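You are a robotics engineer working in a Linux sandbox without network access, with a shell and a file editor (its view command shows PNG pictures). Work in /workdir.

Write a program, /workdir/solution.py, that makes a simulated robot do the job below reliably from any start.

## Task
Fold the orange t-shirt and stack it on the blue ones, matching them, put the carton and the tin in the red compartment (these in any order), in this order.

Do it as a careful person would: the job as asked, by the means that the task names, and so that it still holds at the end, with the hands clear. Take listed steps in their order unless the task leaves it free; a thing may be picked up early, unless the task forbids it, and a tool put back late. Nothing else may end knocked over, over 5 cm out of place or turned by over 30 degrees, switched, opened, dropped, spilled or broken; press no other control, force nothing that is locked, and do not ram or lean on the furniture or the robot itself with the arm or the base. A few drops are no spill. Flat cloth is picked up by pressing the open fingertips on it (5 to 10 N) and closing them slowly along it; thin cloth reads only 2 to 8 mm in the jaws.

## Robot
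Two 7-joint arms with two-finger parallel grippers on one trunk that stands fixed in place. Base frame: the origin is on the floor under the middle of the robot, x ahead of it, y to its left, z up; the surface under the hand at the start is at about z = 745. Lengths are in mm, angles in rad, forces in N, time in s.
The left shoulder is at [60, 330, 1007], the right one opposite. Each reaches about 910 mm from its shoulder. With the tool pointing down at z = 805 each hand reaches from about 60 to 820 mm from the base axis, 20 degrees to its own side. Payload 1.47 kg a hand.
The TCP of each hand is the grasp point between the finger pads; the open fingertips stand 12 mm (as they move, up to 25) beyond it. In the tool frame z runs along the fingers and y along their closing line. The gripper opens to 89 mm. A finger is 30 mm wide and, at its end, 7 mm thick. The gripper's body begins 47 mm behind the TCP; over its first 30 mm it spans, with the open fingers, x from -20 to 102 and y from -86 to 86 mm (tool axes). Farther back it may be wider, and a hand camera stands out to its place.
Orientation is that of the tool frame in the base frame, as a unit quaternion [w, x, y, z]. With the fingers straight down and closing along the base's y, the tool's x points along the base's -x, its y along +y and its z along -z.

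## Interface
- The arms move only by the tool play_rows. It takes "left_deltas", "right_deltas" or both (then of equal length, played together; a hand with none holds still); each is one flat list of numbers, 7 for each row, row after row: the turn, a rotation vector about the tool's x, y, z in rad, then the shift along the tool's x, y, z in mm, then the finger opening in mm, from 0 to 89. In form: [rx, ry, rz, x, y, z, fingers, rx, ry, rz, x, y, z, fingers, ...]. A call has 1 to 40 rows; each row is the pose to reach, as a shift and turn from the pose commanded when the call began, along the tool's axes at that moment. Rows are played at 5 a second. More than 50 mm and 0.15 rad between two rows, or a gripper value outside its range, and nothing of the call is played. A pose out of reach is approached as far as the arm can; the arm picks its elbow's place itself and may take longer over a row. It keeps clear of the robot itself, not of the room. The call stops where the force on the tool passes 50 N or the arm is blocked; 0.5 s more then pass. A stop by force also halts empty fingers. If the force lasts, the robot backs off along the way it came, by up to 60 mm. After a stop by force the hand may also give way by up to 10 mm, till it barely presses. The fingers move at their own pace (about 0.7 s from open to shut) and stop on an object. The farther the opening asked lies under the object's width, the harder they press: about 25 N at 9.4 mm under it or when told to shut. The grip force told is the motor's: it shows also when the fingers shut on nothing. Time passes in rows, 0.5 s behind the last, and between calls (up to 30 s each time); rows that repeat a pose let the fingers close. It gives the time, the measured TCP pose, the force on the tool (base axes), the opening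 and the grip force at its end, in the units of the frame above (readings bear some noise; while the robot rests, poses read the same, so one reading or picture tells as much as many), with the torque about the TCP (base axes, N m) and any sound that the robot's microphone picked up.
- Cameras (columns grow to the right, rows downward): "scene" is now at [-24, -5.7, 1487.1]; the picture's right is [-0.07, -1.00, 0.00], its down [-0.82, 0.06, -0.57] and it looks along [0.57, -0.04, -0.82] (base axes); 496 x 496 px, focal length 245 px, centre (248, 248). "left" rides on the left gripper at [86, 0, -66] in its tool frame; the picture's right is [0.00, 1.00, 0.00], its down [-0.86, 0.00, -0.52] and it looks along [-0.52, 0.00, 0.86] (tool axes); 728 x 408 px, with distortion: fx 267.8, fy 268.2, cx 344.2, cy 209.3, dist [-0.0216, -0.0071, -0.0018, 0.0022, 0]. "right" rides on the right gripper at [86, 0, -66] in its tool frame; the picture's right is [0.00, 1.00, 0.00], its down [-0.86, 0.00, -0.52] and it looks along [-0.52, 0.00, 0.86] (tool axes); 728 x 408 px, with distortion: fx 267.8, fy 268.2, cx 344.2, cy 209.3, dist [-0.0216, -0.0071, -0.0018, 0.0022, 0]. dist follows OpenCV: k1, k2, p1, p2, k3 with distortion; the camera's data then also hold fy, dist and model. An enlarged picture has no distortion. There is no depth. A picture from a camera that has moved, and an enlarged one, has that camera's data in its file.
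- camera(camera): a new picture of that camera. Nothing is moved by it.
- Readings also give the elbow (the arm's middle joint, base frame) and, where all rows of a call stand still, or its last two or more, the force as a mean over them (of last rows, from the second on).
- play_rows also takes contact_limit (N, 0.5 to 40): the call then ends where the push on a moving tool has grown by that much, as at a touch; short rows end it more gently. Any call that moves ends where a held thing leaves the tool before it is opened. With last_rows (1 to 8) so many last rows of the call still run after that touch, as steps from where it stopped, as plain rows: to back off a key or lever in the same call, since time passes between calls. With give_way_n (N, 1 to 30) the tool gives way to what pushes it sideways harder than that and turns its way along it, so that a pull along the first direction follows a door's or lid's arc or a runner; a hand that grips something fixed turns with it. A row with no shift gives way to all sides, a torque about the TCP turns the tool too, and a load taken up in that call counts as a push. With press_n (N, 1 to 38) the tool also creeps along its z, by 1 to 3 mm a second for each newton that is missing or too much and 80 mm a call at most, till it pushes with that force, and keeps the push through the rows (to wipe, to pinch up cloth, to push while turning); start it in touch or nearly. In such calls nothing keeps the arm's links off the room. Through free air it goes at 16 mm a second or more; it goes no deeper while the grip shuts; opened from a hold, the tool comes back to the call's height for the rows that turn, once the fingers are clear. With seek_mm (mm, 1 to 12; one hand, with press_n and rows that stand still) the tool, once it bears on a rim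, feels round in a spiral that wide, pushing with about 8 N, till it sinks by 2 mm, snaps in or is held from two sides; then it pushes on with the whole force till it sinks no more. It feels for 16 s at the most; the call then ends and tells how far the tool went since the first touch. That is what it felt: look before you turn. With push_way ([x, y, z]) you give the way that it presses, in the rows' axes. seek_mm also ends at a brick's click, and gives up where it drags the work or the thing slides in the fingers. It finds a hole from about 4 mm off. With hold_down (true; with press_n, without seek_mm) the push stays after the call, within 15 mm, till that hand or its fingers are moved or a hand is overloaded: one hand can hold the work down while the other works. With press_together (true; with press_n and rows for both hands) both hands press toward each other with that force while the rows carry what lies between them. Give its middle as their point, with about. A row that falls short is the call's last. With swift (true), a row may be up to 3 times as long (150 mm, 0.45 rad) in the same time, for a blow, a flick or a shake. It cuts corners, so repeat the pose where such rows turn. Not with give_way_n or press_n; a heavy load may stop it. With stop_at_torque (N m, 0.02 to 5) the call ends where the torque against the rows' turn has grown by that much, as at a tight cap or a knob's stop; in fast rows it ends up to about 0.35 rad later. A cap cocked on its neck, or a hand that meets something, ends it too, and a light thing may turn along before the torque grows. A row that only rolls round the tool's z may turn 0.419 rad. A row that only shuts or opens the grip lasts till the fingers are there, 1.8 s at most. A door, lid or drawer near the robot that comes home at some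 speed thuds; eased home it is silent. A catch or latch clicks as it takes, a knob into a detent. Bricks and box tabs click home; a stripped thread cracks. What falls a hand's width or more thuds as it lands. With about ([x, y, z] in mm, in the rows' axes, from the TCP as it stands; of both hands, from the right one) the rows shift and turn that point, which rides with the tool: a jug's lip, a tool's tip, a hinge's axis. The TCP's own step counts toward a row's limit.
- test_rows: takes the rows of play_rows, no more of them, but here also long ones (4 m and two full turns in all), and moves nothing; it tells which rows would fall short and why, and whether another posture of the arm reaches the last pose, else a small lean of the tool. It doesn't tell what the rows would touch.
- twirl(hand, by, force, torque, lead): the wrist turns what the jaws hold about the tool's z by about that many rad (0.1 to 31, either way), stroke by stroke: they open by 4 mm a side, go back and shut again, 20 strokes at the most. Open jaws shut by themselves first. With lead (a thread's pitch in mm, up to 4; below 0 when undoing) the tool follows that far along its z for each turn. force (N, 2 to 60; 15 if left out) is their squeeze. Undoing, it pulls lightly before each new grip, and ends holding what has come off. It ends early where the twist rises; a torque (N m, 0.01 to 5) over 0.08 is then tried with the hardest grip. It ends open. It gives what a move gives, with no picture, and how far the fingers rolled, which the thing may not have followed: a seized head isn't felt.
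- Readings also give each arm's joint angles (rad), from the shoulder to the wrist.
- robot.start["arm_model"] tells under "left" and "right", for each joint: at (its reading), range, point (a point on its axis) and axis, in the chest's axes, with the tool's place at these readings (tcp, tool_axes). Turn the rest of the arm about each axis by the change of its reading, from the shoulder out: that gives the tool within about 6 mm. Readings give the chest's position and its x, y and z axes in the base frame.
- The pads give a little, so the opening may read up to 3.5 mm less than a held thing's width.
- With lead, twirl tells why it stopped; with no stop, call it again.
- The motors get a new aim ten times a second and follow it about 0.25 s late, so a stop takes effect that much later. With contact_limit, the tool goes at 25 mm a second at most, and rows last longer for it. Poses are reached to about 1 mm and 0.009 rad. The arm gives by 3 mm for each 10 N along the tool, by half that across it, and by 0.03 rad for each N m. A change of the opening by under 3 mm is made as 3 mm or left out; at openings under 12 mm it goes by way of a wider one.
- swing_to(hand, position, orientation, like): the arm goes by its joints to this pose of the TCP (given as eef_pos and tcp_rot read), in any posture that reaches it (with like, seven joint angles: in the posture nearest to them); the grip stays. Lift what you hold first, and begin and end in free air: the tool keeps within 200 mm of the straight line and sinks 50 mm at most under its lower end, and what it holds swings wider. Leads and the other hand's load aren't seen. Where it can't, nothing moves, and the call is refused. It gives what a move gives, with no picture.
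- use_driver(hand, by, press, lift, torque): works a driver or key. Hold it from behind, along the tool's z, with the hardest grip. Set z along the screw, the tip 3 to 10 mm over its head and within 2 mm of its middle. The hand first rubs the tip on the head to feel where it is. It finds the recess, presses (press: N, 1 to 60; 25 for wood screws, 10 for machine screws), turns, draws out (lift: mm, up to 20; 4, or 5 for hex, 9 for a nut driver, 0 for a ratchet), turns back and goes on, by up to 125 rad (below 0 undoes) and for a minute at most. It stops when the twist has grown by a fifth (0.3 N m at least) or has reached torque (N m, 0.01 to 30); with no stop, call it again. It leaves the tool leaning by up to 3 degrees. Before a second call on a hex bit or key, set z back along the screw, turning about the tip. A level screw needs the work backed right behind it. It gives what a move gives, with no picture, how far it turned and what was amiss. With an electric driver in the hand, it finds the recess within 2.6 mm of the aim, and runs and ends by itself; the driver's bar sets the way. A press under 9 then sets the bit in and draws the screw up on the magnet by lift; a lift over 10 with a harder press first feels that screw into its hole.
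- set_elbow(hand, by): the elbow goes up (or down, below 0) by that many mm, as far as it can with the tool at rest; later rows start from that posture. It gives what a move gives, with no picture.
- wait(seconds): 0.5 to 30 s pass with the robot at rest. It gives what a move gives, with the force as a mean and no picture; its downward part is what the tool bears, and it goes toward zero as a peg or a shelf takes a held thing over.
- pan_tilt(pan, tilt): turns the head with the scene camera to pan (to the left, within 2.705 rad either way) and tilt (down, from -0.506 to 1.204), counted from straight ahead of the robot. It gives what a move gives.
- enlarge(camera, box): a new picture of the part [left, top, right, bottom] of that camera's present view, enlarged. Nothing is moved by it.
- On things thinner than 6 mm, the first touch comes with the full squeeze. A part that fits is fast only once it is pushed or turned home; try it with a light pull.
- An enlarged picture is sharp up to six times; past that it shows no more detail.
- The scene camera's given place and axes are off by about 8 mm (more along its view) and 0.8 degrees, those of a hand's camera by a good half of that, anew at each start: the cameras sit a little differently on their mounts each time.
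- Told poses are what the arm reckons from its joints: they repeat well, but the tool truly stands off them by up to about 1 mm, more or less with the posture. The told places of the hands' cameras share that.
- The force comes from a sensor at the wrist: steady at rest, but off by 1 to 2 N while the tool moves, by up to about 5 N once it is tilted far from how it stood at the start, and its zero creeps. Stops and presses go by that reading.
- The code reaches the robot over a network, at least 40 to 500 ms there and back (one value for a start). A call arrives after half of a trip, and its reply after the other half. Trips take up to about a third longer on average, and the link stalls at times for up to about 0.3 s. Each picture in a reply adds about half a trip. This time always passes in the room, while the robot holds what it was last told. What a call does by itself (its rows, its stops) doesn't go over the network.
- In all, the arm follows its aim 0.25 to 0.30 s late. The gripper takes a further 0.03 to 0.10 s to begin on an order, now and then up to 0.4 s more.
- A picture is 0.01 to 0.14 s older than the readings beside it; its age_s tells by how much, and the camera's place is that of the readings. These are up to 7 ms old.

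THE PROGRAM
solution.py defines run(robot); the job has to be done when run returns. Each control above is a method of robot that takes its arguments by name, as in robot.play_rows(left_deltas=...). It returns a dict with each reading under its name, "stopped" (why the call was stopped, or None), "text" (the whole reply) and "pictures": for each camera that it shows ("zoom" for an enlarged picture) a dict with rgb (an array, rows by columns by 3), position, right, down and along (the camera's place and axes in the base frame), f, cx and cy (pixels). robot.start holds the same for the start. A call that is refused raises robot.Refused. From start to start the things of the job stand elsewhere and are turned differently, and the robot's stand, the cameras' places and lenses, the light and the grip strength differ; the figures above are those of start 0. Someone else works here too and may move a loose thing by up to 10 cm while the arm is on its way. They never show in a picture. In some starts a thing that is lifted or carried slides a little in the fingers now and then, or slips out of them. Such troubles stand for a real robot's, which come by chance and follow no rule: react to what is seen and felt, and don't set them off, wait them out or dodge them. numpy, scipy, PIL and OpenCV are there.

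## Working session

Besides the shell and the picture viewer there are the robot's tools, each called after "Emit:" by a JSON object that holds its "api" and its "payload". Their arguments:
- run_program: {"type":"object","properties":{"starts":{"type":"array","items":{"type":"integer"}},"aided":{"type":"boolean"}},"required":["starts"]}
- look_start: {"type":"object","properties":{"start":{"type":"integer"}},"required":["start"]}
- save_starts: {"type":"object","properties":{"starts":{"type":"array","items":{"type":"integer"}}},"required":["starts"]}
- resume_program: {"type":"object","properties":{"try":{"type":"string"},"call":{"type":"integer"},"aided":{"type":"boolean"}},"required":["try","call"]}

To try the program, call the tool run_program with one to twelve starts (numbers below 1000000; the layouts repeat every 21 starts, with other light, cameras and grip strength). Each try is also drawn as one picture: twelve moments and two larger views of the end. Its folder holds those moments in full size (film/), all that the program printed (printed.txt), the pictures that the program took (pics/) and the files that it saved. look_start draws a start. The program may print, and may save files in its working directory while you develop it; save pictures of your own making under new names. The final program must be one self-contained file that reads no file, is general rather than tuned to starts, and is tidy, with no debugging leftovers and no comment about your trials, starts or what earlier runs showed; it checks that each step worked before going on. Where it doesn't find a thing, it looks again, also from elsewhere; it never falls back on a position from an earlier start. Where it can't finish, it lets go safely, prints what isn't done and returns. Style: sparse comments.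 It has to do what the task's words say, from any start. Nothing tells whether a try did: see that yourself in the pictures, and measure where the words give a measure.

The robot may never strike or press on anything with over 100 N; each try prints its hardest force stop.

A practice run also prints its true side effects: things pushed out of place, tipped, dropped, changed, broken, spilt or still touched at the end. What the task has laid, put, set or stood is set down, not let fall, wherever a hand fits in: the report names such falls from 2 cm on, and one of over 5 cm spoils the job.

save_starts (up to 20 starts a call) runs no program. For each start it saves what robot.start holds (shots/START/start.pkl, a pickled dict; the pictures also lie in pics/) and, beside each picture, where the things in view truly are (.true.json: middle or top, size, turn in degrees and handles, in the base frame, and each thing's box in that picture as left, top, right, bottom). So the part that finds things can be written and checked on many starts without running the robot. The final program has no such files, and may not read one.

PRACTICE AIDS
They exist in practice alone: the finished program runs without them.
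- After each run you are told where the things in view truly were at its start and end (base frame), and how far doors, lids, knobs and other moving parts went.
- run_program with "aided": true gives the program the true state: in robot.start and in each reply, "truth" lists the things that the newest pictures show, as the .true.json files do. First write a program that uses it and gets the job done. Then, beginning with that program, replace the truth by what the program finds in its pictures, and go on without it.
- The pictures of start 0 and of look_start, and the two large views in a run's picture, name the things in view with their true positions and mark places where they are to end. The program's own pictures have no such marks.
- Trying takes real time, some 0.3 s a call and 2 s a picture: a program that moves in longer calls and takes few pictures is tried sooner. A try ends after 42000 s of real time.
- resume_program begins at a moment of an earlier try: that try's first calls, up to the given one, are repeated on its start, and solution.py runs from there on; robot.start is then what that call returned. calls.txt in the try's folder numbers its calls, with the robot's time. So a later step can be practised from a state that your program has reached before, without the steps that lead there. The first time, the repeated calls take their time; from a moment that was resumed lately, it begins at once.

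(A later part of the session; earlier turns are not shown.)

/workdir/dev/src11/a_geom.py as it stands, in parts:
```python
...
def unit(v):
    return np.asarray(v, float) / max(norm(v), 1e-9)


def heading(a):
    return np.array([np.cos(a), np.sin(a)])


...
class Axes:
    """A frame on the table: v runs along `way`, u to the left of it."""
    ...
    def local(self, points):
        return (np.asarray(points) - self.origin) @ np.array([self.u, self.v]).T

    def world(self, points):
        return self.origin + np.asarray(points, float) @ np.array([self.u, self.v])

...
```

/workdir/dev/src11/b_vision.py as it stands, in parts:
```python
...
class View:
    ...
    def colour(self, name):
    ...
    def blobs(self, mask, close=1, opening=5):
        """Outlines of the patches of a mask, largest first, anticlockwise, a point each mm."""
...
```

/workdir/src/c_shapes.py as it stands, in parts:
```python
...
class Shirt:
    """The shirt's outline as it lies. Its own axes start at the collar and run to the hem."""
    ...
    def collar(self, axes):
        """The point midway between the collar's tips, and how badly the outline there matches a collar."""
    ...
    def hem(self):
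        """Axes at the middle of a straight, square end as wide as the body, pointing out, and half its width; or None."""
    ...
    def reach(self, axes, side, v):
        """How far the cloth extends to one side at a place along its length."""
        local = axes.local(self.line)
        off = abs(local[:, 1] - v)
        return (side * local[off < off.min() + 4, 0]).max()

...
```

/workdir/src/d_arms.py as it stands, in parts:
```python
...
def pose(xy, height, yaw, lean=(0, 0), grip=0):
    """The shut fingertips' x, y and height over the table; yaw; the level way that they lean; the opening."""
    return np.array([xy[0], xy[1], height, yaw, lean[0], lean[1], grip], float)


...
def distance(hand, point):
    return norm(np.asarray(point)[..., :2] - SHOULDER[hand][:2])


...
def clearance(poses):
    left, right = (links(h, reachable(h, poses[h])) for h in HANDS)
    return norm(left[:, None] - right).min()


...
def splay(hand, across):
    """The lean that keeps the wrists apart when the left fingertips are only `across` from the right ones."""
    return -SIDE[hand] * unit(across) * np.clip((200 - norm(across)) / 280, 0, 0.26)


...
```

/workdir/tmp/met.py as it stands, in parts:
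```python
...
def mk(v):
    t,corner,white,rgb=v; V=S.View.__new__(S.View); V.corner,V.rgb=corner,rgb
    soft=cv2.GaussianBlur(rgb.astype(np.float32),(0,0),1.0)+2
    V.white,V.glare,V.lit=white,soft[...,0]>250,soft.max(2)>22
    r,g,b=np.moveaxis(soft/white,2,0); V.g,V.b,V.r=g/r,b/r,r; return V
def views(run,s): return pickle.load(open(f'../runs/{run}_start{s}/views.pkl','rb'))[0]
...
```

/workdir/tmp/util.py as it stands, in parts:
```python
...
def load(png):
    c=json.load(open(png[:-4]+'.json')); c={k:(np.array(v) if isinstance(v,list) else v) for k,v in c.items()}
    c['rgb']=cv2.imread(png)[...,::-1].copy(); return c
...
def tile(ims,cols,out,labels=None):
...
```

```bash
cd /workdir && cat src/f_fold.py
```

```text
    # ---- handling cloth

    def choose_site(self, outline, spots, turns, pairs=()):
        """Axes at which an outline is clear of other things and each hand reaches its spots (hand, u, v, spare)."""
        self.see_things()
        grid = np.stack(np.meshgrid(self.near + np.arange(0, 330, 8), np.arange(-480, 200, 8)), -1).reshape(-1, 1, 2)
        outline = np.asarray(outline, float)
        outline = np.vstack([np.linspace(a, b, 5) for a, b in zip(outline, np.roll(outline, 1, 0))])
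        best = []
        for turn in turns:
            axes = Axes((0, 0), heading(turn))
            cloth = grid + axes.world(outline)
            gap = (abs(self.tray.local(cloth)) - TRAY).max(-1).min(-1) - 25
            for thing in self.things.values():
                gap = np.minimum(gap, norm(cloth - thing).min(-1) - 75)
            gap = np.minimum(gap, (cloth[..., 0].min(-1) - self.near) / 3)
            far = np.zeros(len(grid))
            for h, u, v, spare in spots:
                points = grid[:, 0] + axes.world((u, v))
                far = np.maximum(far, distance(h, points) - spare)
                gap = np.minimum(gap, np.minimum(points[:, 0] - max(self.near + 15, 290), distance(h, points) - 265))
            cost = np.maximum(far, 700) + 0.1 * far - 1.5 * np.minimum(gap, 0) + 20 * abs(turn - np.mean(turns))
            for i in np.argsort(cost)[:200:20]:
                axes = Axes(grid[i, 0], heading(turn))
                room = min([clearance({h: pose(axes.world(p), 0, 0) for h, p in zip(HANDS, pair)}) for pair in pairs], default=200)
                best.append((cost[i] + max(0, 175 - room), turn, *grid[i, 0]))
        cost, turn, x, y = min(best)
        say("site", round(cost), round(np.degrees(turn)), round(x), round(y))
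        return Axes((x, y), heading(turn))

    def take(self, points, out, gap, site=None, **how):
        """Pinches the cloth at a point for each hand, with room for the wrists to turn it to a site."""
        across = points["left"] - points["right"]
        turn = 0 if site is None else wrap(angle(site.u) - angle(across))
        if not how.get("floor") and self.on_tray(list(points.values()), 12).any():
            raise Trouble("the t-shirt lies on the tray")
        self.arms.pinch({h: (pose(p, 0, yaw_for(h, p, out, turn, camera=SIDE[h] * across), splay(h, across)), out)
                         for h, p in points.items()}, gap, **how)

    def hang_and_lay(self, site, length, gap, give, ease=8, drag=20, lean=0.2, floor=0, end=11, wipe=0, step=38, tag=""):
        """Hangs the cloth taut between the hands and lays it down, trailing from the site's origin along its v."""
        arms, start = self.arms, dict(self.arms.q)
        across = start["left"][:2] - start["right"][:2]
        turn, spacing = wrap(angle(site.u) - angle(across)), norm(across)

        def path(*stops):
            poses = {h: [] for h in HANDS}
            for centre, height, share, trail in stops:
                way = heading(angle(across) + turn * share)
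                for h in HANDS:
                    poses[h].append(pose(centre + SIDE[h] * spacing / 2 * way, height, start[h][3] + turn * share,
                                         site.v * trail + splay(h, way * norm(across))))
            return poses

        here, top, height = start["right"][:2] + across / 2, site.world((0, length + drag)), floor + length + 15
        over = here + (0.3 if spacing < 200 else 0.7) * (self.shirt.middle - here)
        base = start["left"][2]
        arms.carry(path((here + 0.3 * (over - here), base + 100, 0, 0), (over, max(height - 30, base + length), 0, 0),
                        *((over + (top - over) * t, height, t, 0) for t in (0.33, 0.67, 1))), step=step + 4, hold=2)
        spacing = min(spacing + 2 * give, max(spacing, 515))
        arms.go(path((top, height, 1, 0)), step=4, contact_limit=2.5)
        spacing = norm(arms.q["left"][:2] - arms.q["right"][:2]) - ease
        say("spacing", tag, round(norm(across)), round(spacing))
        self.note(tag)
        curve = ((0.88, 0.88, 0), (0.62, 0.66, 0), (0.3, 0.36, 0.3), (0.08, 0.12, 0.8), (0, 0, 1))
        arms.carry(path(*((site.world((0, back * (length + drag))), floor + end + up * (length - end), 1, lean * t)
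                          for back, up, t in curve)), step=step)
        arms.let_go(HANDS, gap, -wipe * site.v)

    def turn_over(self, points, goals, out, gap, end, lean, wipe, **how):
        """Pinches an edge at two points and folds it over in an arc."""
        arms = self.arms
        self.take(points, out, gap, **how)
        paths = {}
        for h, goal in goals.items():
            q, tilt = arms.q[h], splay(h, points["left"] - points["right"])
            way = goal + out * (out @ (points[h] - q[:2])) - q[:2]
            paths[h] = [pose(q[:2] + way * (1 - np.cos(PI * t)) / 2, 6 + (end - 6) * t + 0.36 * norm(way) * np.sin(PI * t),
                             q[3], tilt + out * lean * t) for t in np.linspace(0, 1, 9)[1:]]
        arms.carry(paths, step=36)
        arms.let_go(HANDS, min(gap, 30), -wipe * out)

    # ---- spreading the shirt

    def drag_out(self):
        """Draws the heap by its outermost corner to the free middle of the table."""
        arms, shirt = self.arms, self.shirt
        tip = shirt.line[np.argmax(shirt.line @ heading(-1.25))]
        out = unit(tip - shirt.middle)
        arms.pinch({"left": (pose(tip - 45 * out, 0, yaw_for("left", tip, out)), out)}, 36, thick=10)
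        end = np.array([max(490, self.near + 175), max(min(-180, tip[1] - 270), self.tray.origin[1] + 190)])
        q = edit(arms.q["left"], lean=(0, 0))
        arms.carry({"left": [edit(q, height=80), edit(q, xy=end + 0.3 * (tip - end), height=80), edit(q, xy=end, height=15)]})
        arms.let_go(["left"], 36)
        self.see_shirt(end + (90, 130), (220, 300), tag="dragged")

    def shake_out(self):
        """Lifts the shirt by one corner, so that its folds fall open, and lays it down again."""
        arms, shirt = self.arms, self.shirt
        site = self.choose_site(rectangle(120, 215) + (0, 215), [(h, 0, v, 0) for h in HANDS for v in (0, 420)], np.arange(-0.2, 0.4, 0.1))
        tips = shirt.line + 26 * (shirt.middle - shirt.line) / norm(shirt.middle - shirt.line)[:, None]
        on_pile = (abs(self.tray.local(tips) + (0, 46)) < (80, 100)).all(1)
        point = tips[np.argmax(norm(tips - shirt.middle) + 999 * (on_pile | ~self.on_tray(tips, 35)))]
        hand, out = min(HANDS, key=lambda h: distance(h, point)), unit(point - shirt.middle)
        floor, turn = PILE_TOP * self.on_tray(point, 0), wrap(angle(site.v) - angle(out), PI)
        arms.pinch({hand: (pose(point, 0, yaw_for(hand, point, out, turn)), out)}, 34, thick=20, centred=True, floor=floor)
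        q = edit(arms.q[hand], lean=(0, 0))
        lift = [edit(q, xy=(point + shirt.middle) / 2, height=floor + 200), edit(q, xy=shirt.middle, height=floor + 480)]
        lay = [pose(site.world((0, v)), height, q[3] + turn) for v, height in ((420, floor + 480), (400, 420), (290, 290), (110, 120), (0, 12))]
        arms.carry({hand: lift + lay})
        arms.let_go([hand], 34)
        self.see_shirt(site.world((0, 215)), tag="shaken")

    def hang_by_tips(self, tips, length):
        """Hangs the shirt by two points of its outline. Returns where it is laid, and on which side the first point is."""
        if norm(tips[0] - tips[1]) < 200:
            tips = self.shirt.farthest_pair()
        side = 1 if (tips[0] - tips[1]) @ heading(1.75) > 0 else -1
        points = {h: p + 20 * unit(middle_near(self.shirt.line, p, 45) - p) for h, p in zip(HANDS[::side], tips)}
        site = self.choose_site([(235, 0), (160, 90), (153, 310), (-153, 310), (-160, 90), (-235, 0)],
                                [(h, SIDE[h] * u, v, spare) for h in HANDS for u, v, spare in ((131, 292, -10), (220, 0, 0), (220, 330, 110))],
                                np.arange(-0.1, 0.55, 0.05))
        self.take(points, left_of(unit(points["left"] - points["right"])), 36, site, thick=8, centred=True)
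        self.hang_and_lay(site, length, 36, give=90, ease=12, drag=-10, lean=0.3, tag="hang1")
        self.see_shirt(site.world((0, length / 2)), (length / 2 + 95, 330), tag="laid")
        return site, side

    def hang_by_hem(self, axes, half):
        """Hangs the shirt by the hem's corners and lays it down with the collar far, face up if the arms allow."""
        shirt, gap = self.shirt, 31
        corners = [axes.world((u, shirt.end(axes, 1, u) - gap / 2 - P["hemmargin"])) for u in (half - 20, 20 - half)]
        points = dict(zip(HANDS, corners[::-1] if shirt.face_up else corners))
        if unit(points["left"] - points["right"])[1] < -0.55 or any(distance(h, p) > 820 for h, p in points.items()):
            points = dict(zip(HANDS, sorted(corners, key=lambda p: -p[1])))
        spots = [(h, 131 * SIDE[h], v, spare) for h in HANDS for v, spare in ((0, 0), (430, 120))]
        site = self.choose_site([(u, LENGTH - v) for u, v in SHAPE], spots + [("left", 90, 18, 0), ("right", 90, 390, 0)],
                                np.arange(-0.25, 0.3, 0.05), [((90, 18), (90, 390))])
        self.take(points, axes.v, gap, site, least=2.7, centred=True)
        self.hang_and_lay(site.moved(0, 15), 420, gap, give=13, ease=6, wipe=28, tag="hang2")
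        self.see_shirt(site.world((0, 215)), tag="flat")
        return site

    def spread(self, again):
        """Hangs the shirt by its corners till the hem shows, then by the hem. Returns its axes once it lies flat and face up."""
        self.see_shirt(tag="heap")
        if again and P["shake"] or self.home or self.on_tray(self.shirt.line, -10).any():
            self.shake_out()
            self.return_tray()
        elif self.shirt.middle[1] > 60 and not again:
            self.drag_out()
        tips, length = self.shirt.farthest_pair(), 400 if again else 330
        for _ in range(P["rounds"]):
            site, side = self.hang_by_tips(tips, length)
            shirt, hem = self.shirt, self.shirt.hem()
            say("hem", hem and (site.local(hem[0].origin).round(), round(hem[1])), shirt.face_up)
            tips, length = (shirt.extreme(site, 0.35 * side, 1), shirt.extreme(site, side, -0.7)), 400
            if hem:
                site = self.hang_by_hem(*hem)
                shirt = self.shirt
                axes = shirt.flat_axes(site.reversed())
                if axes and not self.reject():
                    return axes
                tips = shirt.extreme(site, 1, 0.3), shirt.extreme(site, *((-1, 0.3) if shirt.face_up else (1, -0.7)))
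        raise Trouble("the t-shirt does not lie flat")

    def reject(self):
        return False

    # ---- folding

    def first_side(self, axes):
        """Lifts the face-up shirt by the fold line of one side and lays it face down, that side on top."""
        shirt, gap = self.shirt, 40
        low = HALF_BODY - shirt.reach(axes, -1, 370) - FOLD + 3
        points = {"right": axes.world((-FOLD, shirt.end(axes, -1, -FOLD) + 22)),
                  "left": axes.world((low, shirt.end(axes, 1, low) - 22))}
        site = self.choose_site([(min(u, FOLD), v) for u, v in SHAPE],
                                [("left", -135, 412, 0), ("right", -230, 150, 0), ("right", -62, 412, 0), ("left", 62, 40, 0),
                                 ("right", FOLD, 40, 0), ("left", -250, 412, 110), ("right", -250, 40, 110)],
                                np.arange(1.0, 1.6, 0.05))
        line = Axes(site.world((FOLD - 8, 225)), -site.u)
        self.take(points, left_of(unit(points["left"] - points["right"])), gap, line, least=2.7, centred=True)
        self.hang_and_lay(line, 340, gap, give=12, ease=6, tag="hang3")
        return self.check(self.see_shirt(site.world((-70, 215)), (260, 320), tag="side1").folded_axes(site, 125, 175), "first side")

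    def second_side(self, axes):
        shirt, gap = self.shirt, 24
        local = axes.local(shirt.line)
        sleeve = local[(local[:, 1] > 40) & (local[:, 1] < 240)]
        collar = axes.local(shirt.collar(axes)[0])[0]
        points, goals = {}, {}
        for h, v, margin, fold in (("left", shirt.end(axes, 1, -120) - 19, 1, P["hemfold2"]),
                                   ("right", sleeve[sleeve[:, 0] < sleeve[:, 0].min() + 20, 1].mean(), -4, P["cufffold"])):
            u = shirt.reach(axes, -1, v) - margin - gap
            points[h], goals[h] = axes.world((-u, v)), axes.world((u - 2 * fold - 5, v))
        self.turn_over(points, goals, -axes.u, gap, end=P["end2"], lean=0.4, wipe=P["wipe2"], least=1.2)
        return self.check(self.see_shirt(axes.world((0, 215)), (220, 320), tag="side2").folded_axes(axes, FOLD - 24, FOLD + 26), "second side")

    def fold_half(self, axes):
        """Folds the collar end over to the hem. Returns axes from the fold to the collar."""
        shirt, gap, points, goals = self.shirt, P["hgap"], {}, {}
        collar, hem = axes.local(shirt.collar(axes)[0])[0], np.median([shirt.end(axes, 1, u) for u in (-60, 0, 60)])
        centre = (shirt.reach(axes, 1, 380) - shirt.reach(axes, -1, 380)) / 2
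        for h in HANDS:
            u = 63 * SIDE[h]
            v = shirt.end(axes, -1, collar + u) + P["hmargin"] + gap
            points[h], goals[h] = axes.world((collar + u, v - gap / 2 * P["hcentred"])), axes.world((centre + u, hem - v + P["over"]))
        self.turn_over(points, goals, -axes.v, gap, end=22, lean=0.3, wipe=0, thick=11, least=1.9, centred=P["hcentred"])
        return self.check(self.see_shirt(axes.world((0, 300)), (200, 240), z=14, tag="half").bundle_axes(axes), "half")

    @staticmethod
    def check(axes, fold):
        if axes is None:
            raise Trouble("the %s is not folded neatly" % fold)
        return axes

    def note(self, tag):
        pass

    # ---- stacking

    def slide_tray(self, goal):
        """Pushes the tray's side with the tips of the open fingers till its middle is at the goal's origin."""
        arms, shift = self.arms, goal.origin - self.tray.origin
        inward = self.tray.u * np.sign(shift @ self.tray.u)
        aside = np.clip(shift @ self.tray.v / (shift @ inward), -0.4, 0.4)
        shift = (shift @ inward) * (inward + aside * self.tray.v)
        touch = self.tray.world((0, -25 - TRAY[0] * aside)) - (TRAY[0] + 15) * inward
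        q = pose(touch, -5, yaw_for("right", touch, self.tray.v, camera=-inward), grip=84)
        end = edit(q, by=(*shift, 0), yaw=q[3] + wrap(angle(goal.v) - angle(self.tray.v)))
        q = edit(q, by=(*-22 * inward, 0))
        arms.swing("right", edit(q, height=170))
        arms.go({"right": edit(q, height=30)})
        if not arms.go({"right": q}, step=8, contact_limit=5):
            arms.go({"right": [edit(q, xy=touch), end]}, step=(8, 16))
            self.tray = Axes(self.tray.origin + arms.q["right"][:2] - touch, goal.v)
        q = edit(arms.q["right"], by=(*-12 * inward, 0))
        arms.go({"right": [q, edit(q, height=170)]})
        self.find_tray(self.over_tray(7, tag="slid"))
        say("slid", goal.local(self.tray.origin).round(), round(angle(goal.v) - angle(self.tray.v), 3))

    def return_tray(self):
        for _ in range(3):
            if self.home is None or abs(self.home.local(self.tray.origin)[0]) < 12:
                self.home = None
                return
            self.slide_tray(self.home)

    def fetch_pile(self):
        """Only the right hand reaches the pile where it stands, so the tray comes nearer for both hands to lay the shirt on it."""
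        self.find_tray(self.over_tray(7, tag="home"))
        tray = self.tray
        self.home = self.home or tray
        across = min(-200, self.shirt.line[:, 1].min() - 50 - TRAY @ np.abs([tray.u[1], tray.v[1]])) - tray.origin[1]
        if across > 30:
            ahead = np.clip((520 - tray.origin[0]) / across, -0.3 + tray.u[0], 0.3 + tray.u[0])
            self.slide_tray(Axes(tray.origin + across * np.array([ahead, 1]), tray.v))
        for _ in range(2):
            box = find_pile(self.over_tray(PILE_TOP - 3, tag="pile"))
            if box:
                return Axes(box.centre, heading(box.yaw))
            self.find_tray(self.look(self.tray.origin, (300, 320), TABLE + 7))
        raise Trouble("the blue pile is not in sight")

    def lay_on(self, pile, axes, floor):
        shirt, gap = self.shirt, 40
        row = shirt.end(axes, -1, 0) + 50
        centre = (shirt.reach(axes, 1, row) - shirt.reach(axes, -1, row)) / 2
        across = {h: centre + P["tu"] * SIDE[h] for h in HANDS}
        points = {h: axes.world((u, shirt.end(axes, -1, u) + gap - 6)) for h, u in across.items()}
        site = pile.moved(0, gap - 130)
        self.take(points, -axes.v, gap, site, thick=22, least=2.7, floor=floor)
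        self.hang_and_lay(site, 200, gap, give=4, ease=2, drag=40, lean=0.3, floor=PILE_TOP, end=16, step=26, tag="hang4")

    def stack(self, axes):
        pile = self.pile = self.fetch_pile()
        axes = self.check(self.see_shirt(axes.origin, (170, 170), z=14, tag="half2").bundle_axes(axes), "half")
        for floor in (0, PILE_TOP, PILE_TOP):
            self.lay_on(pile, axes, floor)
            axes = self.check(self.see_stacked("top").bundle_axes(pile), "t-shirt on the pile")
            local = pile.local(self.shirt.line)
            say("stacked", local.min(0).round(), local.max(0).round(), round(wrap(angle(axes.v) - angle(pile.v)), 2))
            if abs(pile.local(axes.origin)).max() < 15 and axes.v @ pile.v > np.cos(0.12) and not (P["relay"] and not floor):
                return
        raise Trouble("the t-shirt does not lie square on the pile")

    def see_stacked(self, tag):
        view = self.over_tray(PILE_TOP + 12, tag=tag)
        lines = view.blobs(view.colour("orange"))
        if not lines:
            raise Trouble("the t-shirt is not on the pile")
        self.shirt = Shirt(view, lines[0])
        return self.shirt
```

```bash
cd /workdir && ls runs | tail -30; ls runs/013* | head -30; cat tmp/vw.py tmp/va.py tmp/sm.py tmp/met.py
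```

```text
011_start3
011_start4
011_start5
011_start6
011_start7
011_start8
013_start0
013_start1
013_start11
013_start12
013_start13
013_start15
013_start16
013_start17
013_start19
013_start2
013_start3
013_start9
014_start25
014_start26
014_start27
014_start28
014_start29
014_start30
014_start31
014_start32
014_start33
014_start34
014_start35
014_start36
runs/013_start0:
calls.txt
film
film.png
log.pkl
notes.txt
pics
printed.txt
solution.py
views.pkl

runs/013_start1:
calls.txt
film
film.png
log.pkl
notes.txt
pics
printed.txt
solution.py
views.pkl

runs/013_start11:
calls.txt
film
film.png
log.pkl
notes.txt
pics
printed.txt
import sys,pickle,numpy as np,cv2
from util import *
def views(run):
    V,fix=pickle.load(open(run+'/views.pkl','rb')); return V
if __name__=='__main__':
    pre,tags,starts,cols,sc=sys.argv[1],sys.argv[2].split(','),sys.argv[3].split(','),int(sys.argv[4]),float(sys.argv[5])
    out=sys.argv[6] if len(sys.argv)>6 else 'o.png'
    ims=[];lab=[]
    for s in starts:
        V=views(f'../runs/{pre}_start{s}')
        for t in tags:
            m=[v for v in V if v[0]==t]
            if m:
                im=m[-1][3]; im=np.clip(im*(175/m[-1][2].mean()),0,255).astype(np.uint8)
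                ims.append(cv2.resize(im,None,fx=sc,fy=sc,interpolation=cv2.INTER_AREA)); lab.append(f'{s} {t}')
    tile(ims,cols,out,lab)
import sys,pickle,numpy as np,cv2
from util import *
# all views (in order) with given tags, for starts
pre,tags,starts,cols,sc=sys.argv[1],sys.argv[2].split(','),sys.argv[3].split(','),int(sys.argv[4]),float(sys.argv[5])
out=sys.argv[6] if len(sys.argv)>6 else 'o.png'
ims=[];lab=[]
for s in starts:
    V=pickle.load(open(f'../runs/{pre}_start{s}/views.pkl','rb'))[0]
    for v in V:
        if v[0] in tags:
            im=np.clip(v[3]*(175/v[2].mean()),0,255).astype(np.uint8)
            if im.shape[1]>900: im=im[100:-100,200:-200]; im=cv2.resize(im,None,fx=.66,fy=.66)
            ims.append(cv2.resize(im,None,fx=sc,fy=sc,interpolation=cv2.INTER_AREA)); lab.append(f'{s} {v[0]}')
tile(ims,cols,out,lab)
import sys,re,pickle,numpy as np
pre=sys.argv[1]
for s in sys.argv[2].split(','):
    N=open(f'../runs/{pre}_start{s}/notes.txt').read().split('\n'); L=pickle.load(open(f'../runs/{pre}_start{s}/log.pkl','rb'))
    out=[];prev=''
    for i,l in enumerate(N):
        m=re.match(r'(\d+) (\w+) (\S*)',l)
        if m:
            r=L[int(m[1])-1][1]; st=m[3]; w='%.1f/%.1f'%(r.get('left_grip_width',0),r.get('right_grip_width',0))
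            if m[2]=='play_' and st.endswith('pinch') and prev.endswith('pinch'): out.append('['+[x for x in st.split('/') if x not in('take','pinch','spread','stack','turn_over')][0].replace('hang_by_','')[:5]+' '+w+']')
            txt=[str(v)[:70] for k,v in r.items() if 'reach' in k]
            if txt: out.append('#%s REACH %s'%(m[1],txt[0]))
            if r.get('stopped') and 'as much as was asked' not in r['stopped']: out.append('#%s STOP %s'%(m[1],r['stopped'][:110]))
            prev=st if m[2]=='play_' else ''
        elif l.startswith(('REFUSED','solution.Tr','Trouble','Value','Index','Key','Name','Type','Attr')) or (len(sys.argv)>3 and l.startswith(tuple(sys.argv[3].split(',')))): out.append(l[:70].replace('spacing ',''))
    print(s,' '.join(out))
import sys,pickle,numpy as np,cv2
sys.path[:0]=['/workdir']
import solution as S
def mk(v):
    t,corner,white,rgb=v; V=S.View.__new__(S.View); V.corner,V.rgb=corner,rgb
    soft=cv2.GaussianBlur(rgb.astype(np.float32),(0,0),1.0)+2
    V.white,V.glare,V.lit=white,soft[...,0]>250,soft.max(2)>22
    r,g,b=np.moveaxis(soft/white,2,0); V.g,V.b,V.r=g/r,b/r,r; return V
def views(run,s): return pickle.load(open(f'../runs/{run}_start{s}/views.pkl','rb'))[0]
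if __name__=='__main__':
  for tag in('flat','side1','side2'):
    for s in (0,1,2,3,4,5,6,7,8,18,10,14):
        m=[v for v in views('010',s) if v[0]==tag]
        if not m: continue
        V=mk(m[-1]); sh=S.Shirt(V,V.blobs(V.colour('orange'))[0])
        if tag=='flat':
            g=S.Axes((0,0),(-1,0)); hem=sh.hem(g); c=sh.collar(g); A=S.Axes(c,(hem[1]+hem[-1])/2-c)
        else:
            g=S.Axes(sh.middle,S.heading(1.35)); A=sh.along_edge(g,92); hem=sh.hem(A); c=sh.collar(A)
        sp=np.array([[sh.reach(A,k,v) for k in(1,-1)] for v in (range(240,400,30) if tag!='side2' else range(70,400,40))])
        P=A.world(np.stack(np.meshgrid(np.arange(-120,60,2),np.arange(240,380,2)),-1)); rc=np.round(V.corner-P).astype(int)
        l=np.log(cv2.GaussianBlur(V.r,(0,0),2)); d=(l-cv2.GaussianBlur(l,(0,0),8))[rc[...,0].clip(0,l.shape[0]-1),rc[...,1].clip(0,l.shape[1]-1)]
        I=lambda x:np.round(x).astype(int).tolist()
        print(tag,s,'A%d'%(sh.area/1000),'pr%d'%sh.printed,'mf%.1f'%sh.misfit,'c',I(A.local(c)),I(A.local(hem[1])),I(A.local(hem[-1])),'+',I([sp[:,0].min(),sp[:,0].max()]),'-',I([sp[:,1].min(),sp[:,1].max()]),'sl',I(A.local(sh.line)[:,0].min()),'rough %.3f'%d.std())
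```

```bash
cd /workdir/tmp && python - <<'E'
import pickle,numpy as np,cv2
from util import *
V=pickle.load(open('../runs/013_start12/views.pkl','rb'))[0]
ims=[v[3] for v in V if v[0]=='carton'][:2]+[v[3] for v in V if v[0]=='small'][-1:]
V=pickle.load(open('../runs/013_start2/views.pkl','rb'))[0]
ims+=[v[3] for v in V if v[0] in('in','final')]
ims=[cv2.resize(i,None,fx=400/i.shape[0],fy=400/i.shape[0]) for i in ims]
tile(ims,3,'o.png',[str(i) for i in range(len(ims))])
E
grep -n "^in " ../runs/013_start*/notes.txt
```

```text
../runs/013_start0/notes.txt:194:in tin [-62.   1.]
../runs/013_start0/notes.txt:223:in carton [47. -7.]
../runs/013_start11/notes.txt:190:in tin [-61.   0.]
../runs/013_start11/notes.txt:233:in carton [49. -7.]
../runs/013_start12/notes.txt:202:in tin [-59.  -0.]
../runs/013_start15/notes.txt:189:in tin [-56.  -0.]
../runs/013_start15/notes.txt:234:in carton [56. -7.]
../runs/013_start16/notes.txt:175:in tin [-63.  -1.]
../runs/013_start16/notes.txt:234:in carton [ 48. -10.]
../runs/013_start17/notes.txt:194:in tin [-54.  -0.]
../runs/013_start17/notes.txt:239:in carton [56. -7.]
../runs/013_start19/notes.txt:172:in tin [-68.   2.]
../runs/013_start19/notes.txt:201:in carton [42. -6.]
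../runs/013_start2/notes.txt:191:in tin [-68.  -3.]
../runs/013_start2/notes.txt:236:in carton [41. -9.]
../runs/013_start9/notes.txt:189:in tin [-53.  -2.]
../runs/013_start9/notes.txt:236:in carton [ 53. -11.]
```

View /workdir/tmp/o.png

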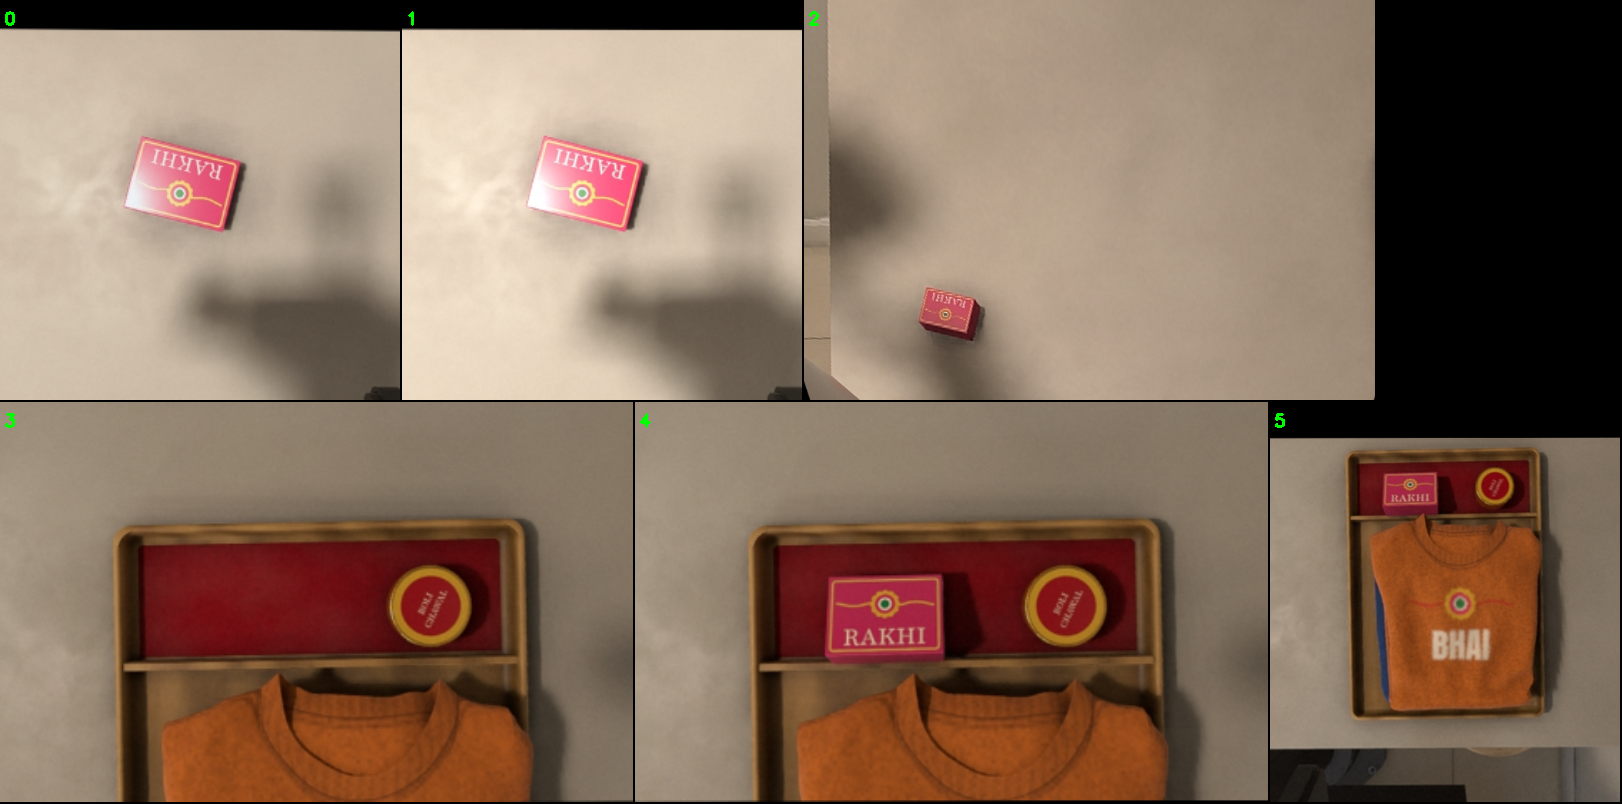

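```bash
cd /workdir/tmp && python vw.py 013 end 9,11,12,15,16,17,19,0,2 5 0.85 o.png; grep -h "^variant\|^stacked" ../runs/013_start{9,11,12,15,16,17,19,0,2}/notes.txt | sed "s/'hemmargin.*'cufffold'/cuff/; s/'tu'.*'n'/n/; s/'//g"; python - <<'E'
import json,glob
f=sorted(glob.glob('../shots/0/pics/*scene*.true.json'))[0]
d=json.load(open(f))
for t in (d if isinstance(d,list) else d.get('things',d)): print(str(t)[:260])
E
```

```text
variant {cuff: 78, end2: 14, wipe2: 0, hgap: 36, hcentred: 0, hmargin: 5, over: 40, n: 9}
stacked [ -88. -115.] [108. 116.] 0.05
variant {cuff: 78, end2: 14, wipe2: 30, hgap: 44, hcentred: 0, hmargin: 5, over: 40, n: 11}
stacked [-113. -109.] [ 95. 121.] 0.04
variant {cuff: 78, end2: 11, wipe2: 45, hgap: 36, hcentred: 1, hmargin: 5, over: 40, n: 12}
stacked [-114. -108.] [105. 121.] 0.01
stacked [-123. -108.] [100. 122.] 0.02
variant {cuff: 78, end2: 14, wipe2: 30, hgap: 36, hcentred: 0, hmargin: 18, over: 50, n: 15}
stacked [ -89. -110.] [101. 131.] -0.01
variant {cuff: 78, end2: 14, wipe2: 45, hgap: 44, hcentred: 0, hmargin: 18, over: 50, n: 16}
stacked [-106. -114.] [ 98. 116.] -0.02
variant {cuff: 84, end2: 11, wipe2: 0, hgap: 36, hcentred: 1, hmargin: 18, over: 40, n: 17}
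stacked [ -88. -108.] [110. 118.] 0.01
variant {cuff: 84, end2: 11, wipe2: 30, hgap: 44, hcentred: 1, hmargin: 18, over: 40, n: 19}
stacked [-101. -113.] [ 99. 129.] 0.01
variant {cuff: 84, end2: 14, wipe2: 45, hgap: 36, hcentred: 0, hmargin: 30, over: 40, n: 0}
stacked [-101. -107.] [ 99. 117.] 0.01
variant {cuff: 84, end2: 11, wipe2: 30, hgap: 36, hcentred: 1, hmargin: 30, over: 50, n: 2}
stacked [-119. -109.] [ 89. 128.] -0.02
{'name': 'orange t-shirt', 'centre': [657.0, 272.0, 777.0], 'corners': [[564.0, 336.0, 749.0], [689.0, 148.0, 753.0], [750.0, 215.0, 747.0], [600.0, 380.0, 748.0]], 'top_z': 856.0, 'own_corners': [[578.0, 278.0, 746.0], [651.0, 276.0, 746.0], [693.0, 167.0, 74
{'name': 'carton', 'centre': [389.0, 164.0, 757.0], 'size': [70.0, 50.0, 24.0], 'yaw': 0.0, 'tilt': 0, 'foot_top_z': [745.0, 769.0], 'box': [177, 267, 195, 289]}
{'name': 'red compartment', 'top': [561.0, -519.0, 750.0], 'size': [248.0, 80.0], 'yaw': -86.0}
{'name': 'tin', 'centre': [281.0, 200.0, 758.0], 'size': [50.0, 50.0, 26.0], 'yaw': -113.0, 'tilt': 0, 'foot_top_z': [745.0, 771.0], 'box': [162, 300, 180, 318]}
```

View /workdir/tmp/o.png

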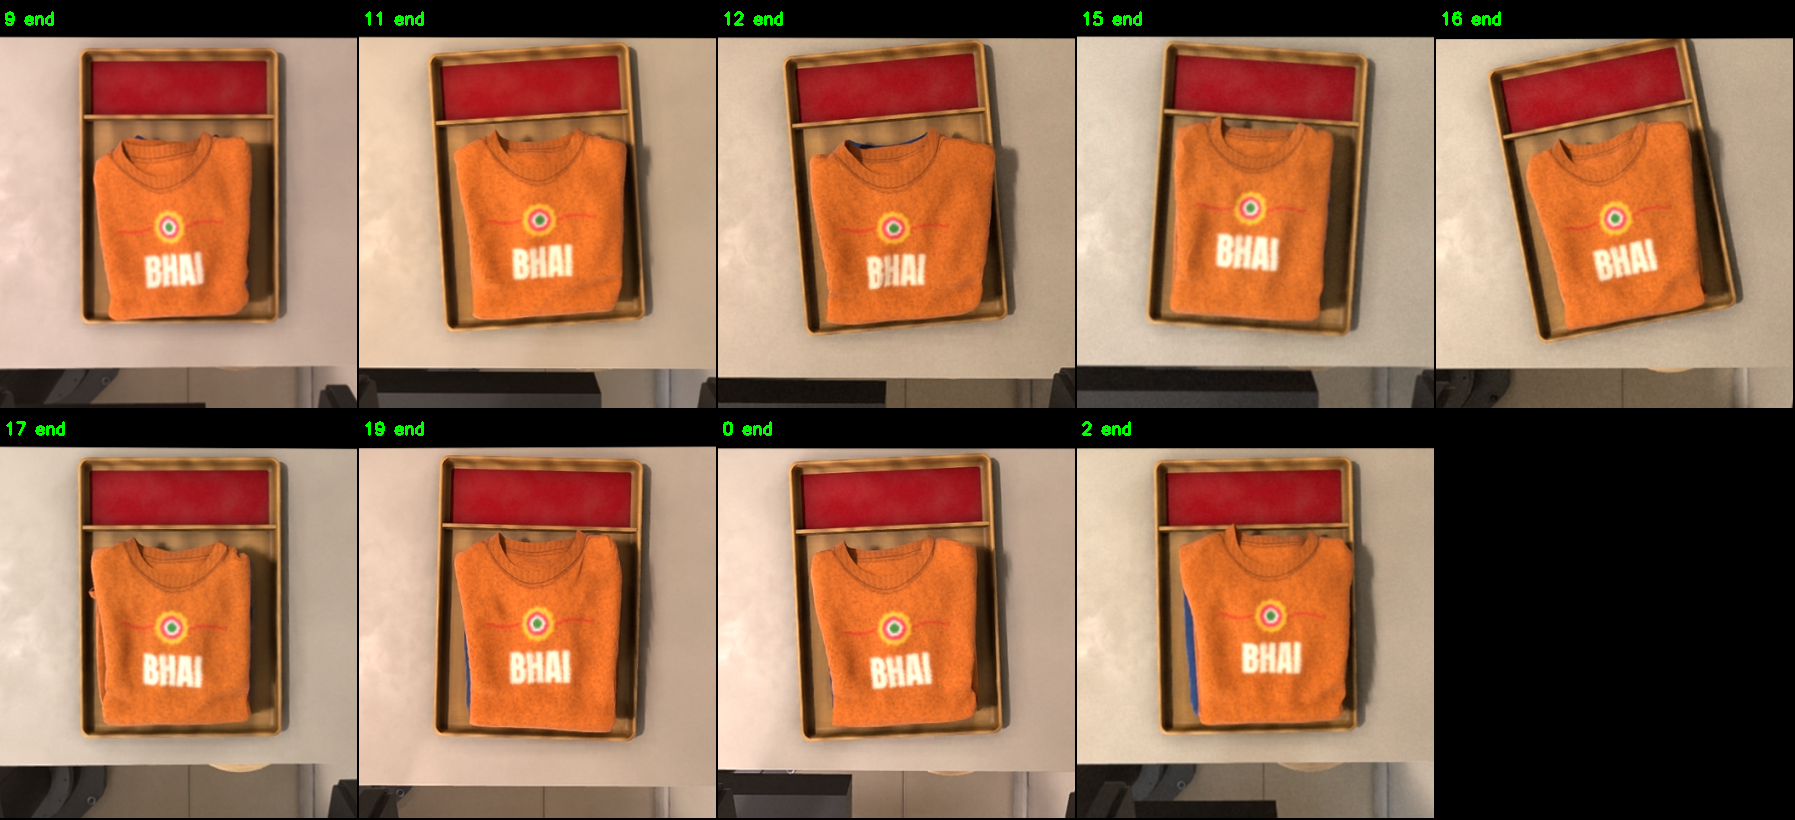

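```bash
cd /workdir/tmp && python - <<'E'
import pickle,numpy as np,re
from met import *
I=lambda x:np.round(x).astype(int).tolist()
for s in (9,11,12,15,16,17,19,0,2,1,3):
    L=pickle.load(open(f'../runs/013_start{s}/log.pkl','rb'))
    V=views('013',s); out=[]
    for tag in('side1','side2'):
        m=[v for v in V if v[0]==tag]
        if not m: continue
        W=mk(m[-1]); sh=S.Shirt(W,W.blobs(W.colour('orange'))[0])
        g=S.Axes(sh.middle,S.heading(1.35)); 
        top=g.local(sh.line)[:,1].min(); rows=top+np.arange(60,390,10)
        sl,u=S.theilslopes([sh.reach(g,1,v) for v in rows],rows,method='joint')[:2]
        A=S.Axes(g.world((u-85,0)),g.v+sl*g.u); A=S.Axes(A.world((0,A.local(sh.line)[:,1].min())),A.v)
        c=A.local(sh.collar(A)[0])
        out.append((tag,'c',I(c[0]),'+',I([sh.reach(A,1,v) for v in(35,60,120,200,300,390)]),'-',I([sh.reach(A,-1,v) for v in(35,60,120,200,300,390)]) if tag=='side2' else ''))
    print(s,*out[-1],'c1',out[0][2])
    tr=[r['truth'] for t,r in L if t=='end' and 'truth' in r]
    if tr and s in(9,):
        for t in tr[-1]: print('   ',str(t)[:600])
E
```

```text
9 side2 c -2 + [83, 87, 86, 84, 85, 85] - [89, 89, 89, 87, 85, 81] c1 6
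    {'name': 'orange t-shirt', 'centre': [440.0, -423.0, 804.0], 'corners': [[341.0, -341.0, 815.0], [349.0, -500.0, 799.0], [548.0, -498.0, 819.0], [526.0, -322.0, 790.0]], 'top_z': 825.0, 'own_corners': [[540.0, -412.0, 806.0], [529.0, -432.0, 802.0], [478.0, -446.0, 799.0], [482.0, -471.0, 815.0]], 'lies_open': 0.26, 'neck': [542.0, -406.0, 808.0]}
    {'name': 'carton', 'centre': [442.0, 365.0, 757.0], 'size': [70.0, 50.0, 24.0], 'yaw': -70.0, 'tilt': 0, 'foot_top_z': [745.0, 769.0]}
    {'name': 'red compartment', 'top': [629.0, -424.0, 750.0], 'size': [248.0, 80.0], 'yaw': -90.0}
    {'name': 'tin', 'centre': [312.0, 289.0, 758.0], 'size': [50.0, 50.0, 26.0], 'yaw': -107.0, 'tilt': 0, 'foot_top_z': [745.0, 771.0]}
    {'name': 'folded blue t-shirt', 'centre': [449.0, -423.0, 781.0], 'size': [189.0, 229.0, 21.0], 'yaw': -90.0, 'tilt': 0, 'foot_top_z': [771.0, 792.0]}
    {'name': 'folded blue t-shirt', 'centre': [454.0, -425.0, 760.0], 'size': [189.0, 229.0, 21.0], 'yaw': -90.0, 'tilt': 0, 'foot_top_z': [748.0, 772.0]}
    {'name': 'gift tray', 'centre': [495.0, -424.0, 756.0], 'size': [260.0, 360.0, 22.0], 'yaw': -90.0, 'tilt': 0, 'foot_top_z': [745.0, 767.0]}
11 side2 c 13 + [90, 91, 91, 82, 84, 88] - [83, 84, 86, 88, 84, 80] c1 10
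12 side2 c -6 + [82, 84, 87, 85, 84, 84] - [90, 90, 90, 90, 86, 86] c1 1
15 side2 c 10 + [87, 87, 86, 83, 84, 84] - [81, 82, 83, 87, 87, 82] c1 6
16 side2 c 7 + [89, 90, 90, 82, 84, 92] - [78, 80, 86, 86, 84, 80] c1 6
17 side2 c 4 + [82, 84, 86, 83, 86, 87] - [94, 93, 94, 95, 91, 86] c1 5
19 side2 c -7 + [82, 83, 86, 84, 87, 74] - [95, 94, 93, 89, 81, 70] c1 2
0 side2 c -1 + [85, 86, 86, 82, 85, 86] - [91, 93, 94, 94, 92, 86] c1 7
2 side2 c 6 + [87, 89, 87, 84, 85, 86] - [85, 86, 87, 90, 90, 87] c1 4
1 side2 c 4 + [89, 88, 86, 83, 85, 84] - [88, 91, 93, 91, 92, 88] c1 6
3 side2 c -14 + [80, 83, 86, 86, 85, 66] - [123, 151, 196, 161, 99, 86] c1 0
```

```bash
cd /workdir/tmp && for s in 9 11 12 15 16 17 19 0 2; do echo $s $(grep -h "^bundle\|^spacing hang4" ../runs/013_start$s/notes.txt | sed 's/bundle True//'); done; python - <<'E'
import pickle,numpy as np
from met import *
I=lambda x:np.round(x).astype(int).tolist()
for s in (9,11,12,15,16,17,19,0,2):
    L=pickle.load(open(f'../runs/013_start{s}/log.pkl','rb'))
    tr=[r['truth'] for t,r in L if t=='end' and 'truth' in r][-1]
    sh=[t for t in tr if 'orange' in t['name']][0]; p=max([t for t in tr if 'blue' in t['name']],key=lambda t:t['centre'][2])
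    A=S.Axes(p['centre'][:2],S.heading(np.radians(p['yaw']+90)))
    print(s,'c',I(A.local(sh['centre'][:2])),'corners',[I(A.local(c[:2]))+[int(c[2]-745)] for c in sh['corners']],'neck',I(A.local(sh['neck'][:2])),'top',sh['top_z']-745,sh['lies_open'])
E
python vw.py 013 half2 9,11,12,15,16,17,19,0,2 5 1.0 o.png
```

```text
9 179 221 0.9 179 221 0.9 spacing hang4 122 128 199 226 0.84
11 185 233 0.9 186 233 0.9 spacing hang4 122 128 206 231 0.85
12 182 225 0.9 182 225 0.9 spacing hang4 122 128 219 229 0.84 spacing hang4 121 127 223 229 0.83
15 183 231 0.86 184 232 0.85 spacing hang4 121 127 191 241 0.91
16 180 234 0.89 181 234 0.89 spacing hang4 122 128 204 230 0.86
17 192 217 0.88 193 217 0.88 spacing hang4 121 127 198 224 0.89
19 182 242 0.9 182 242 0.9 spacing hang4 122 128 199 242 0.85
0 196 196 0.86 197 196 0.86 spacing hang4 120 126 199 223 0.88
2 198 209 0.86 198 209 0.86 spacing hang4 119 125 208 236 0.85
9 c [0, -9] corners [[82, -108, 70], [-77, -100, 54], [-75, 99, 74], [101, 77, 45]] neck [17, 93] top 80.0 0.26
11 c [-5, -1] corners [[85, -100, 52], [-78, -108, 54], [-107, 88, 57], [95, 93, 55]] neck [-4, 99] top 77.0 0.27
12 c [-5, -7] corners [[93, -104, 60], [-80, -105, 48], [-121, 81, 54], [95, 85, 65]] neck [0, 89] top 81.0 0.28
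15 c [6, 1] corners [[-81, -95, 51], [-83, 117, 51], [97, 111, 54], [90, -101, 59]] neck [-1, 116] top 82.0 0.27
16 c [-6, -5] corners [[82, -105, 67], [-81, -107, 57], [-94, 101, 71], [86, 98, 61]] neck [0, 101] top 79.0 0.27
17 c [7, -2] corners [[90, -102, 58], [-77, -100, 64], [-65, 102, 50], [101, 100, 58]] neck [5, 99] top 86.0 0.26
19 c [-10, -2] corners [[76, -102, 64], [-87, -109, 60], [-83, 115, 64], [99, 96, 44]] neck [-2, 111] top 81.0 0.28
0 c [-4, 2] corners [[81, -99, 59], [-86, -97, 59], [-93, 97, 67], [93, 97, 67]] neck [11, 104] top 83.0 0.26
2 c [-16, 2] corners [[74, -100, 49], [-100, -101, 57], [-108, 111, 52], [90, 107, 49]] neck [-24, 119] top 77.0 0.29
```

View /workdir/tmp/o.png

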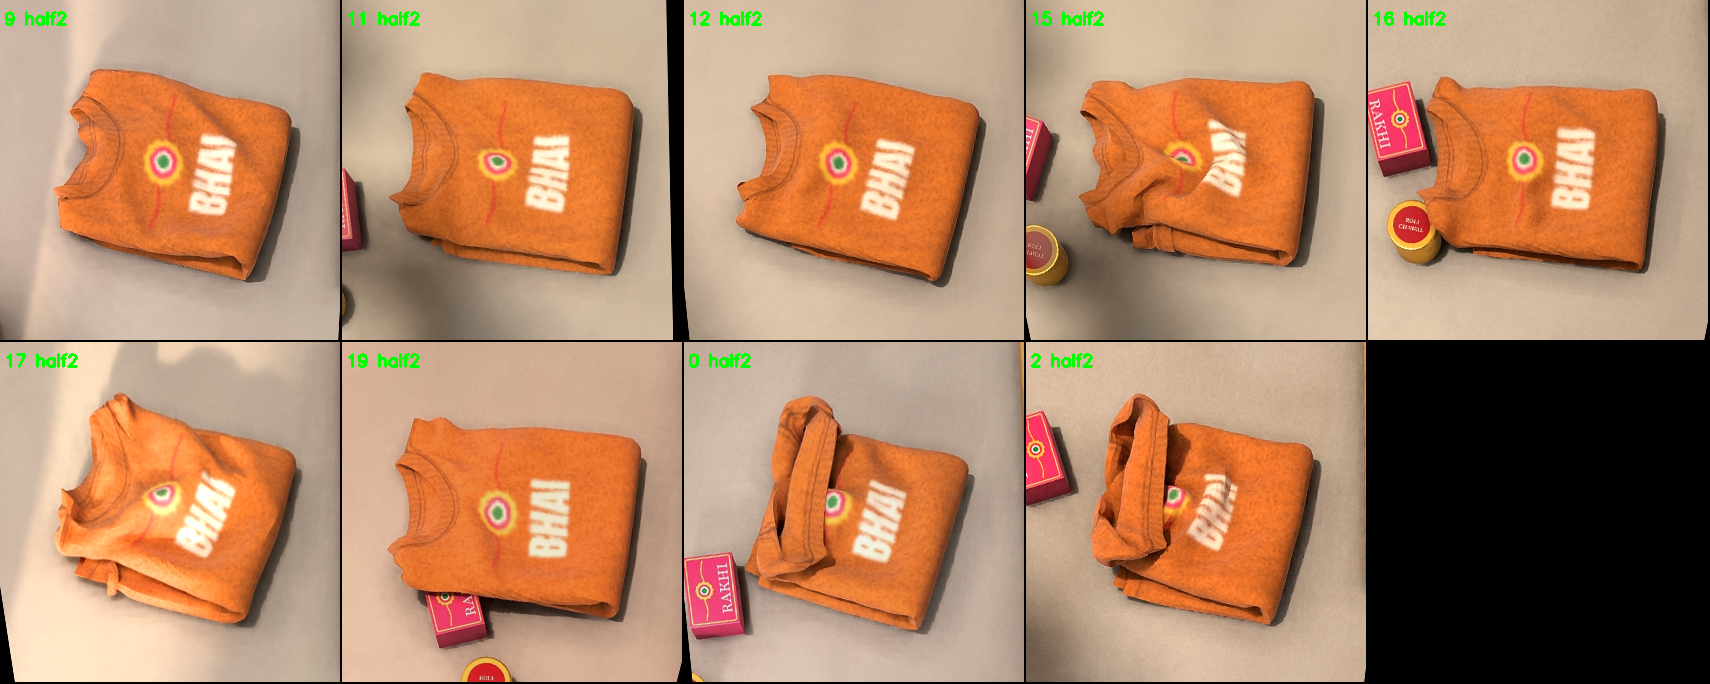

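```bash
cd /workdir/tmp && ls ../runs/013_start15/film; python - <<'E'
import pickle,numpy as np,cv2
from met import *
from util import *
import glob
ims=[]
for s in (15,19,16):
    im=cv2.imread(f'../runs/013_start{s}/film.png')[...,::-1]; print(im.shape); ims.append(im[int(im.shape[0]*0.55):])
tile([cv2.resize(i,None,fx=.8,fy=.8,interpolation=cv2.INTER_AREA) for i in ims[:2]],1,'o.png',['15','19'])
for run,s in (('013',13),('014',25),('014',29)):
    v=[v for v in views(run,s) if v[0]=='laid'][-1]; W=mk(v); sh=S.Shirt(W,W.blobs(W.colour('orange'))[0]); A,half=sh.hem()
    c=[A.world((u,-15)) for u in(half-20,20-half)]
    if sh.face_up: c=c[::-1]
    for p in (c,c[::-1]):
        ac=p[0]-p[1]; print(s,sh.face_up,np.round(p).tolist(),round(S.clearance({h:S.pose(q,0,0,S.splay(h,ac)) for h,q in zip(S.HANDS,p)})),[round(S.distance(h,q)) for h,q in zip(S.HANDS,p)],round(S.unit(ac)[1],2))
E
```

```text
00_0s.png
01_24s.png
02_42s.png
03_73s.png
04_102s.png
05_125s.png
06_158s.png
07_194s.png
08_242s.png
09_302s.png
10_356s.png
11_421s.png
(1000, 1280, 3)
(1000, 1280, 3)
(1000, 1280, 3)
13 True [[318.0, -232.0], [553.0, -248.0]] 119 [618, 500] 0.07
13 True [[553.0, -248.0], [318.0, -232.0]] 169 [759, 276] -0.07
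25 False [[372.0, 69.0], [594.0, 126.0]] 105 [406, 702] -0.25
25 False [[594.0, 126.0], [372.0, 69.0]] 147 [571, 507] 0.25
29 True [[375.0, -272.0], [585.0, -212.0]] 93 [680, 538] -0.28
29 True [[585.0, -212.0], [375.0, -272.0]] 193 [755, 320] 0.28
```

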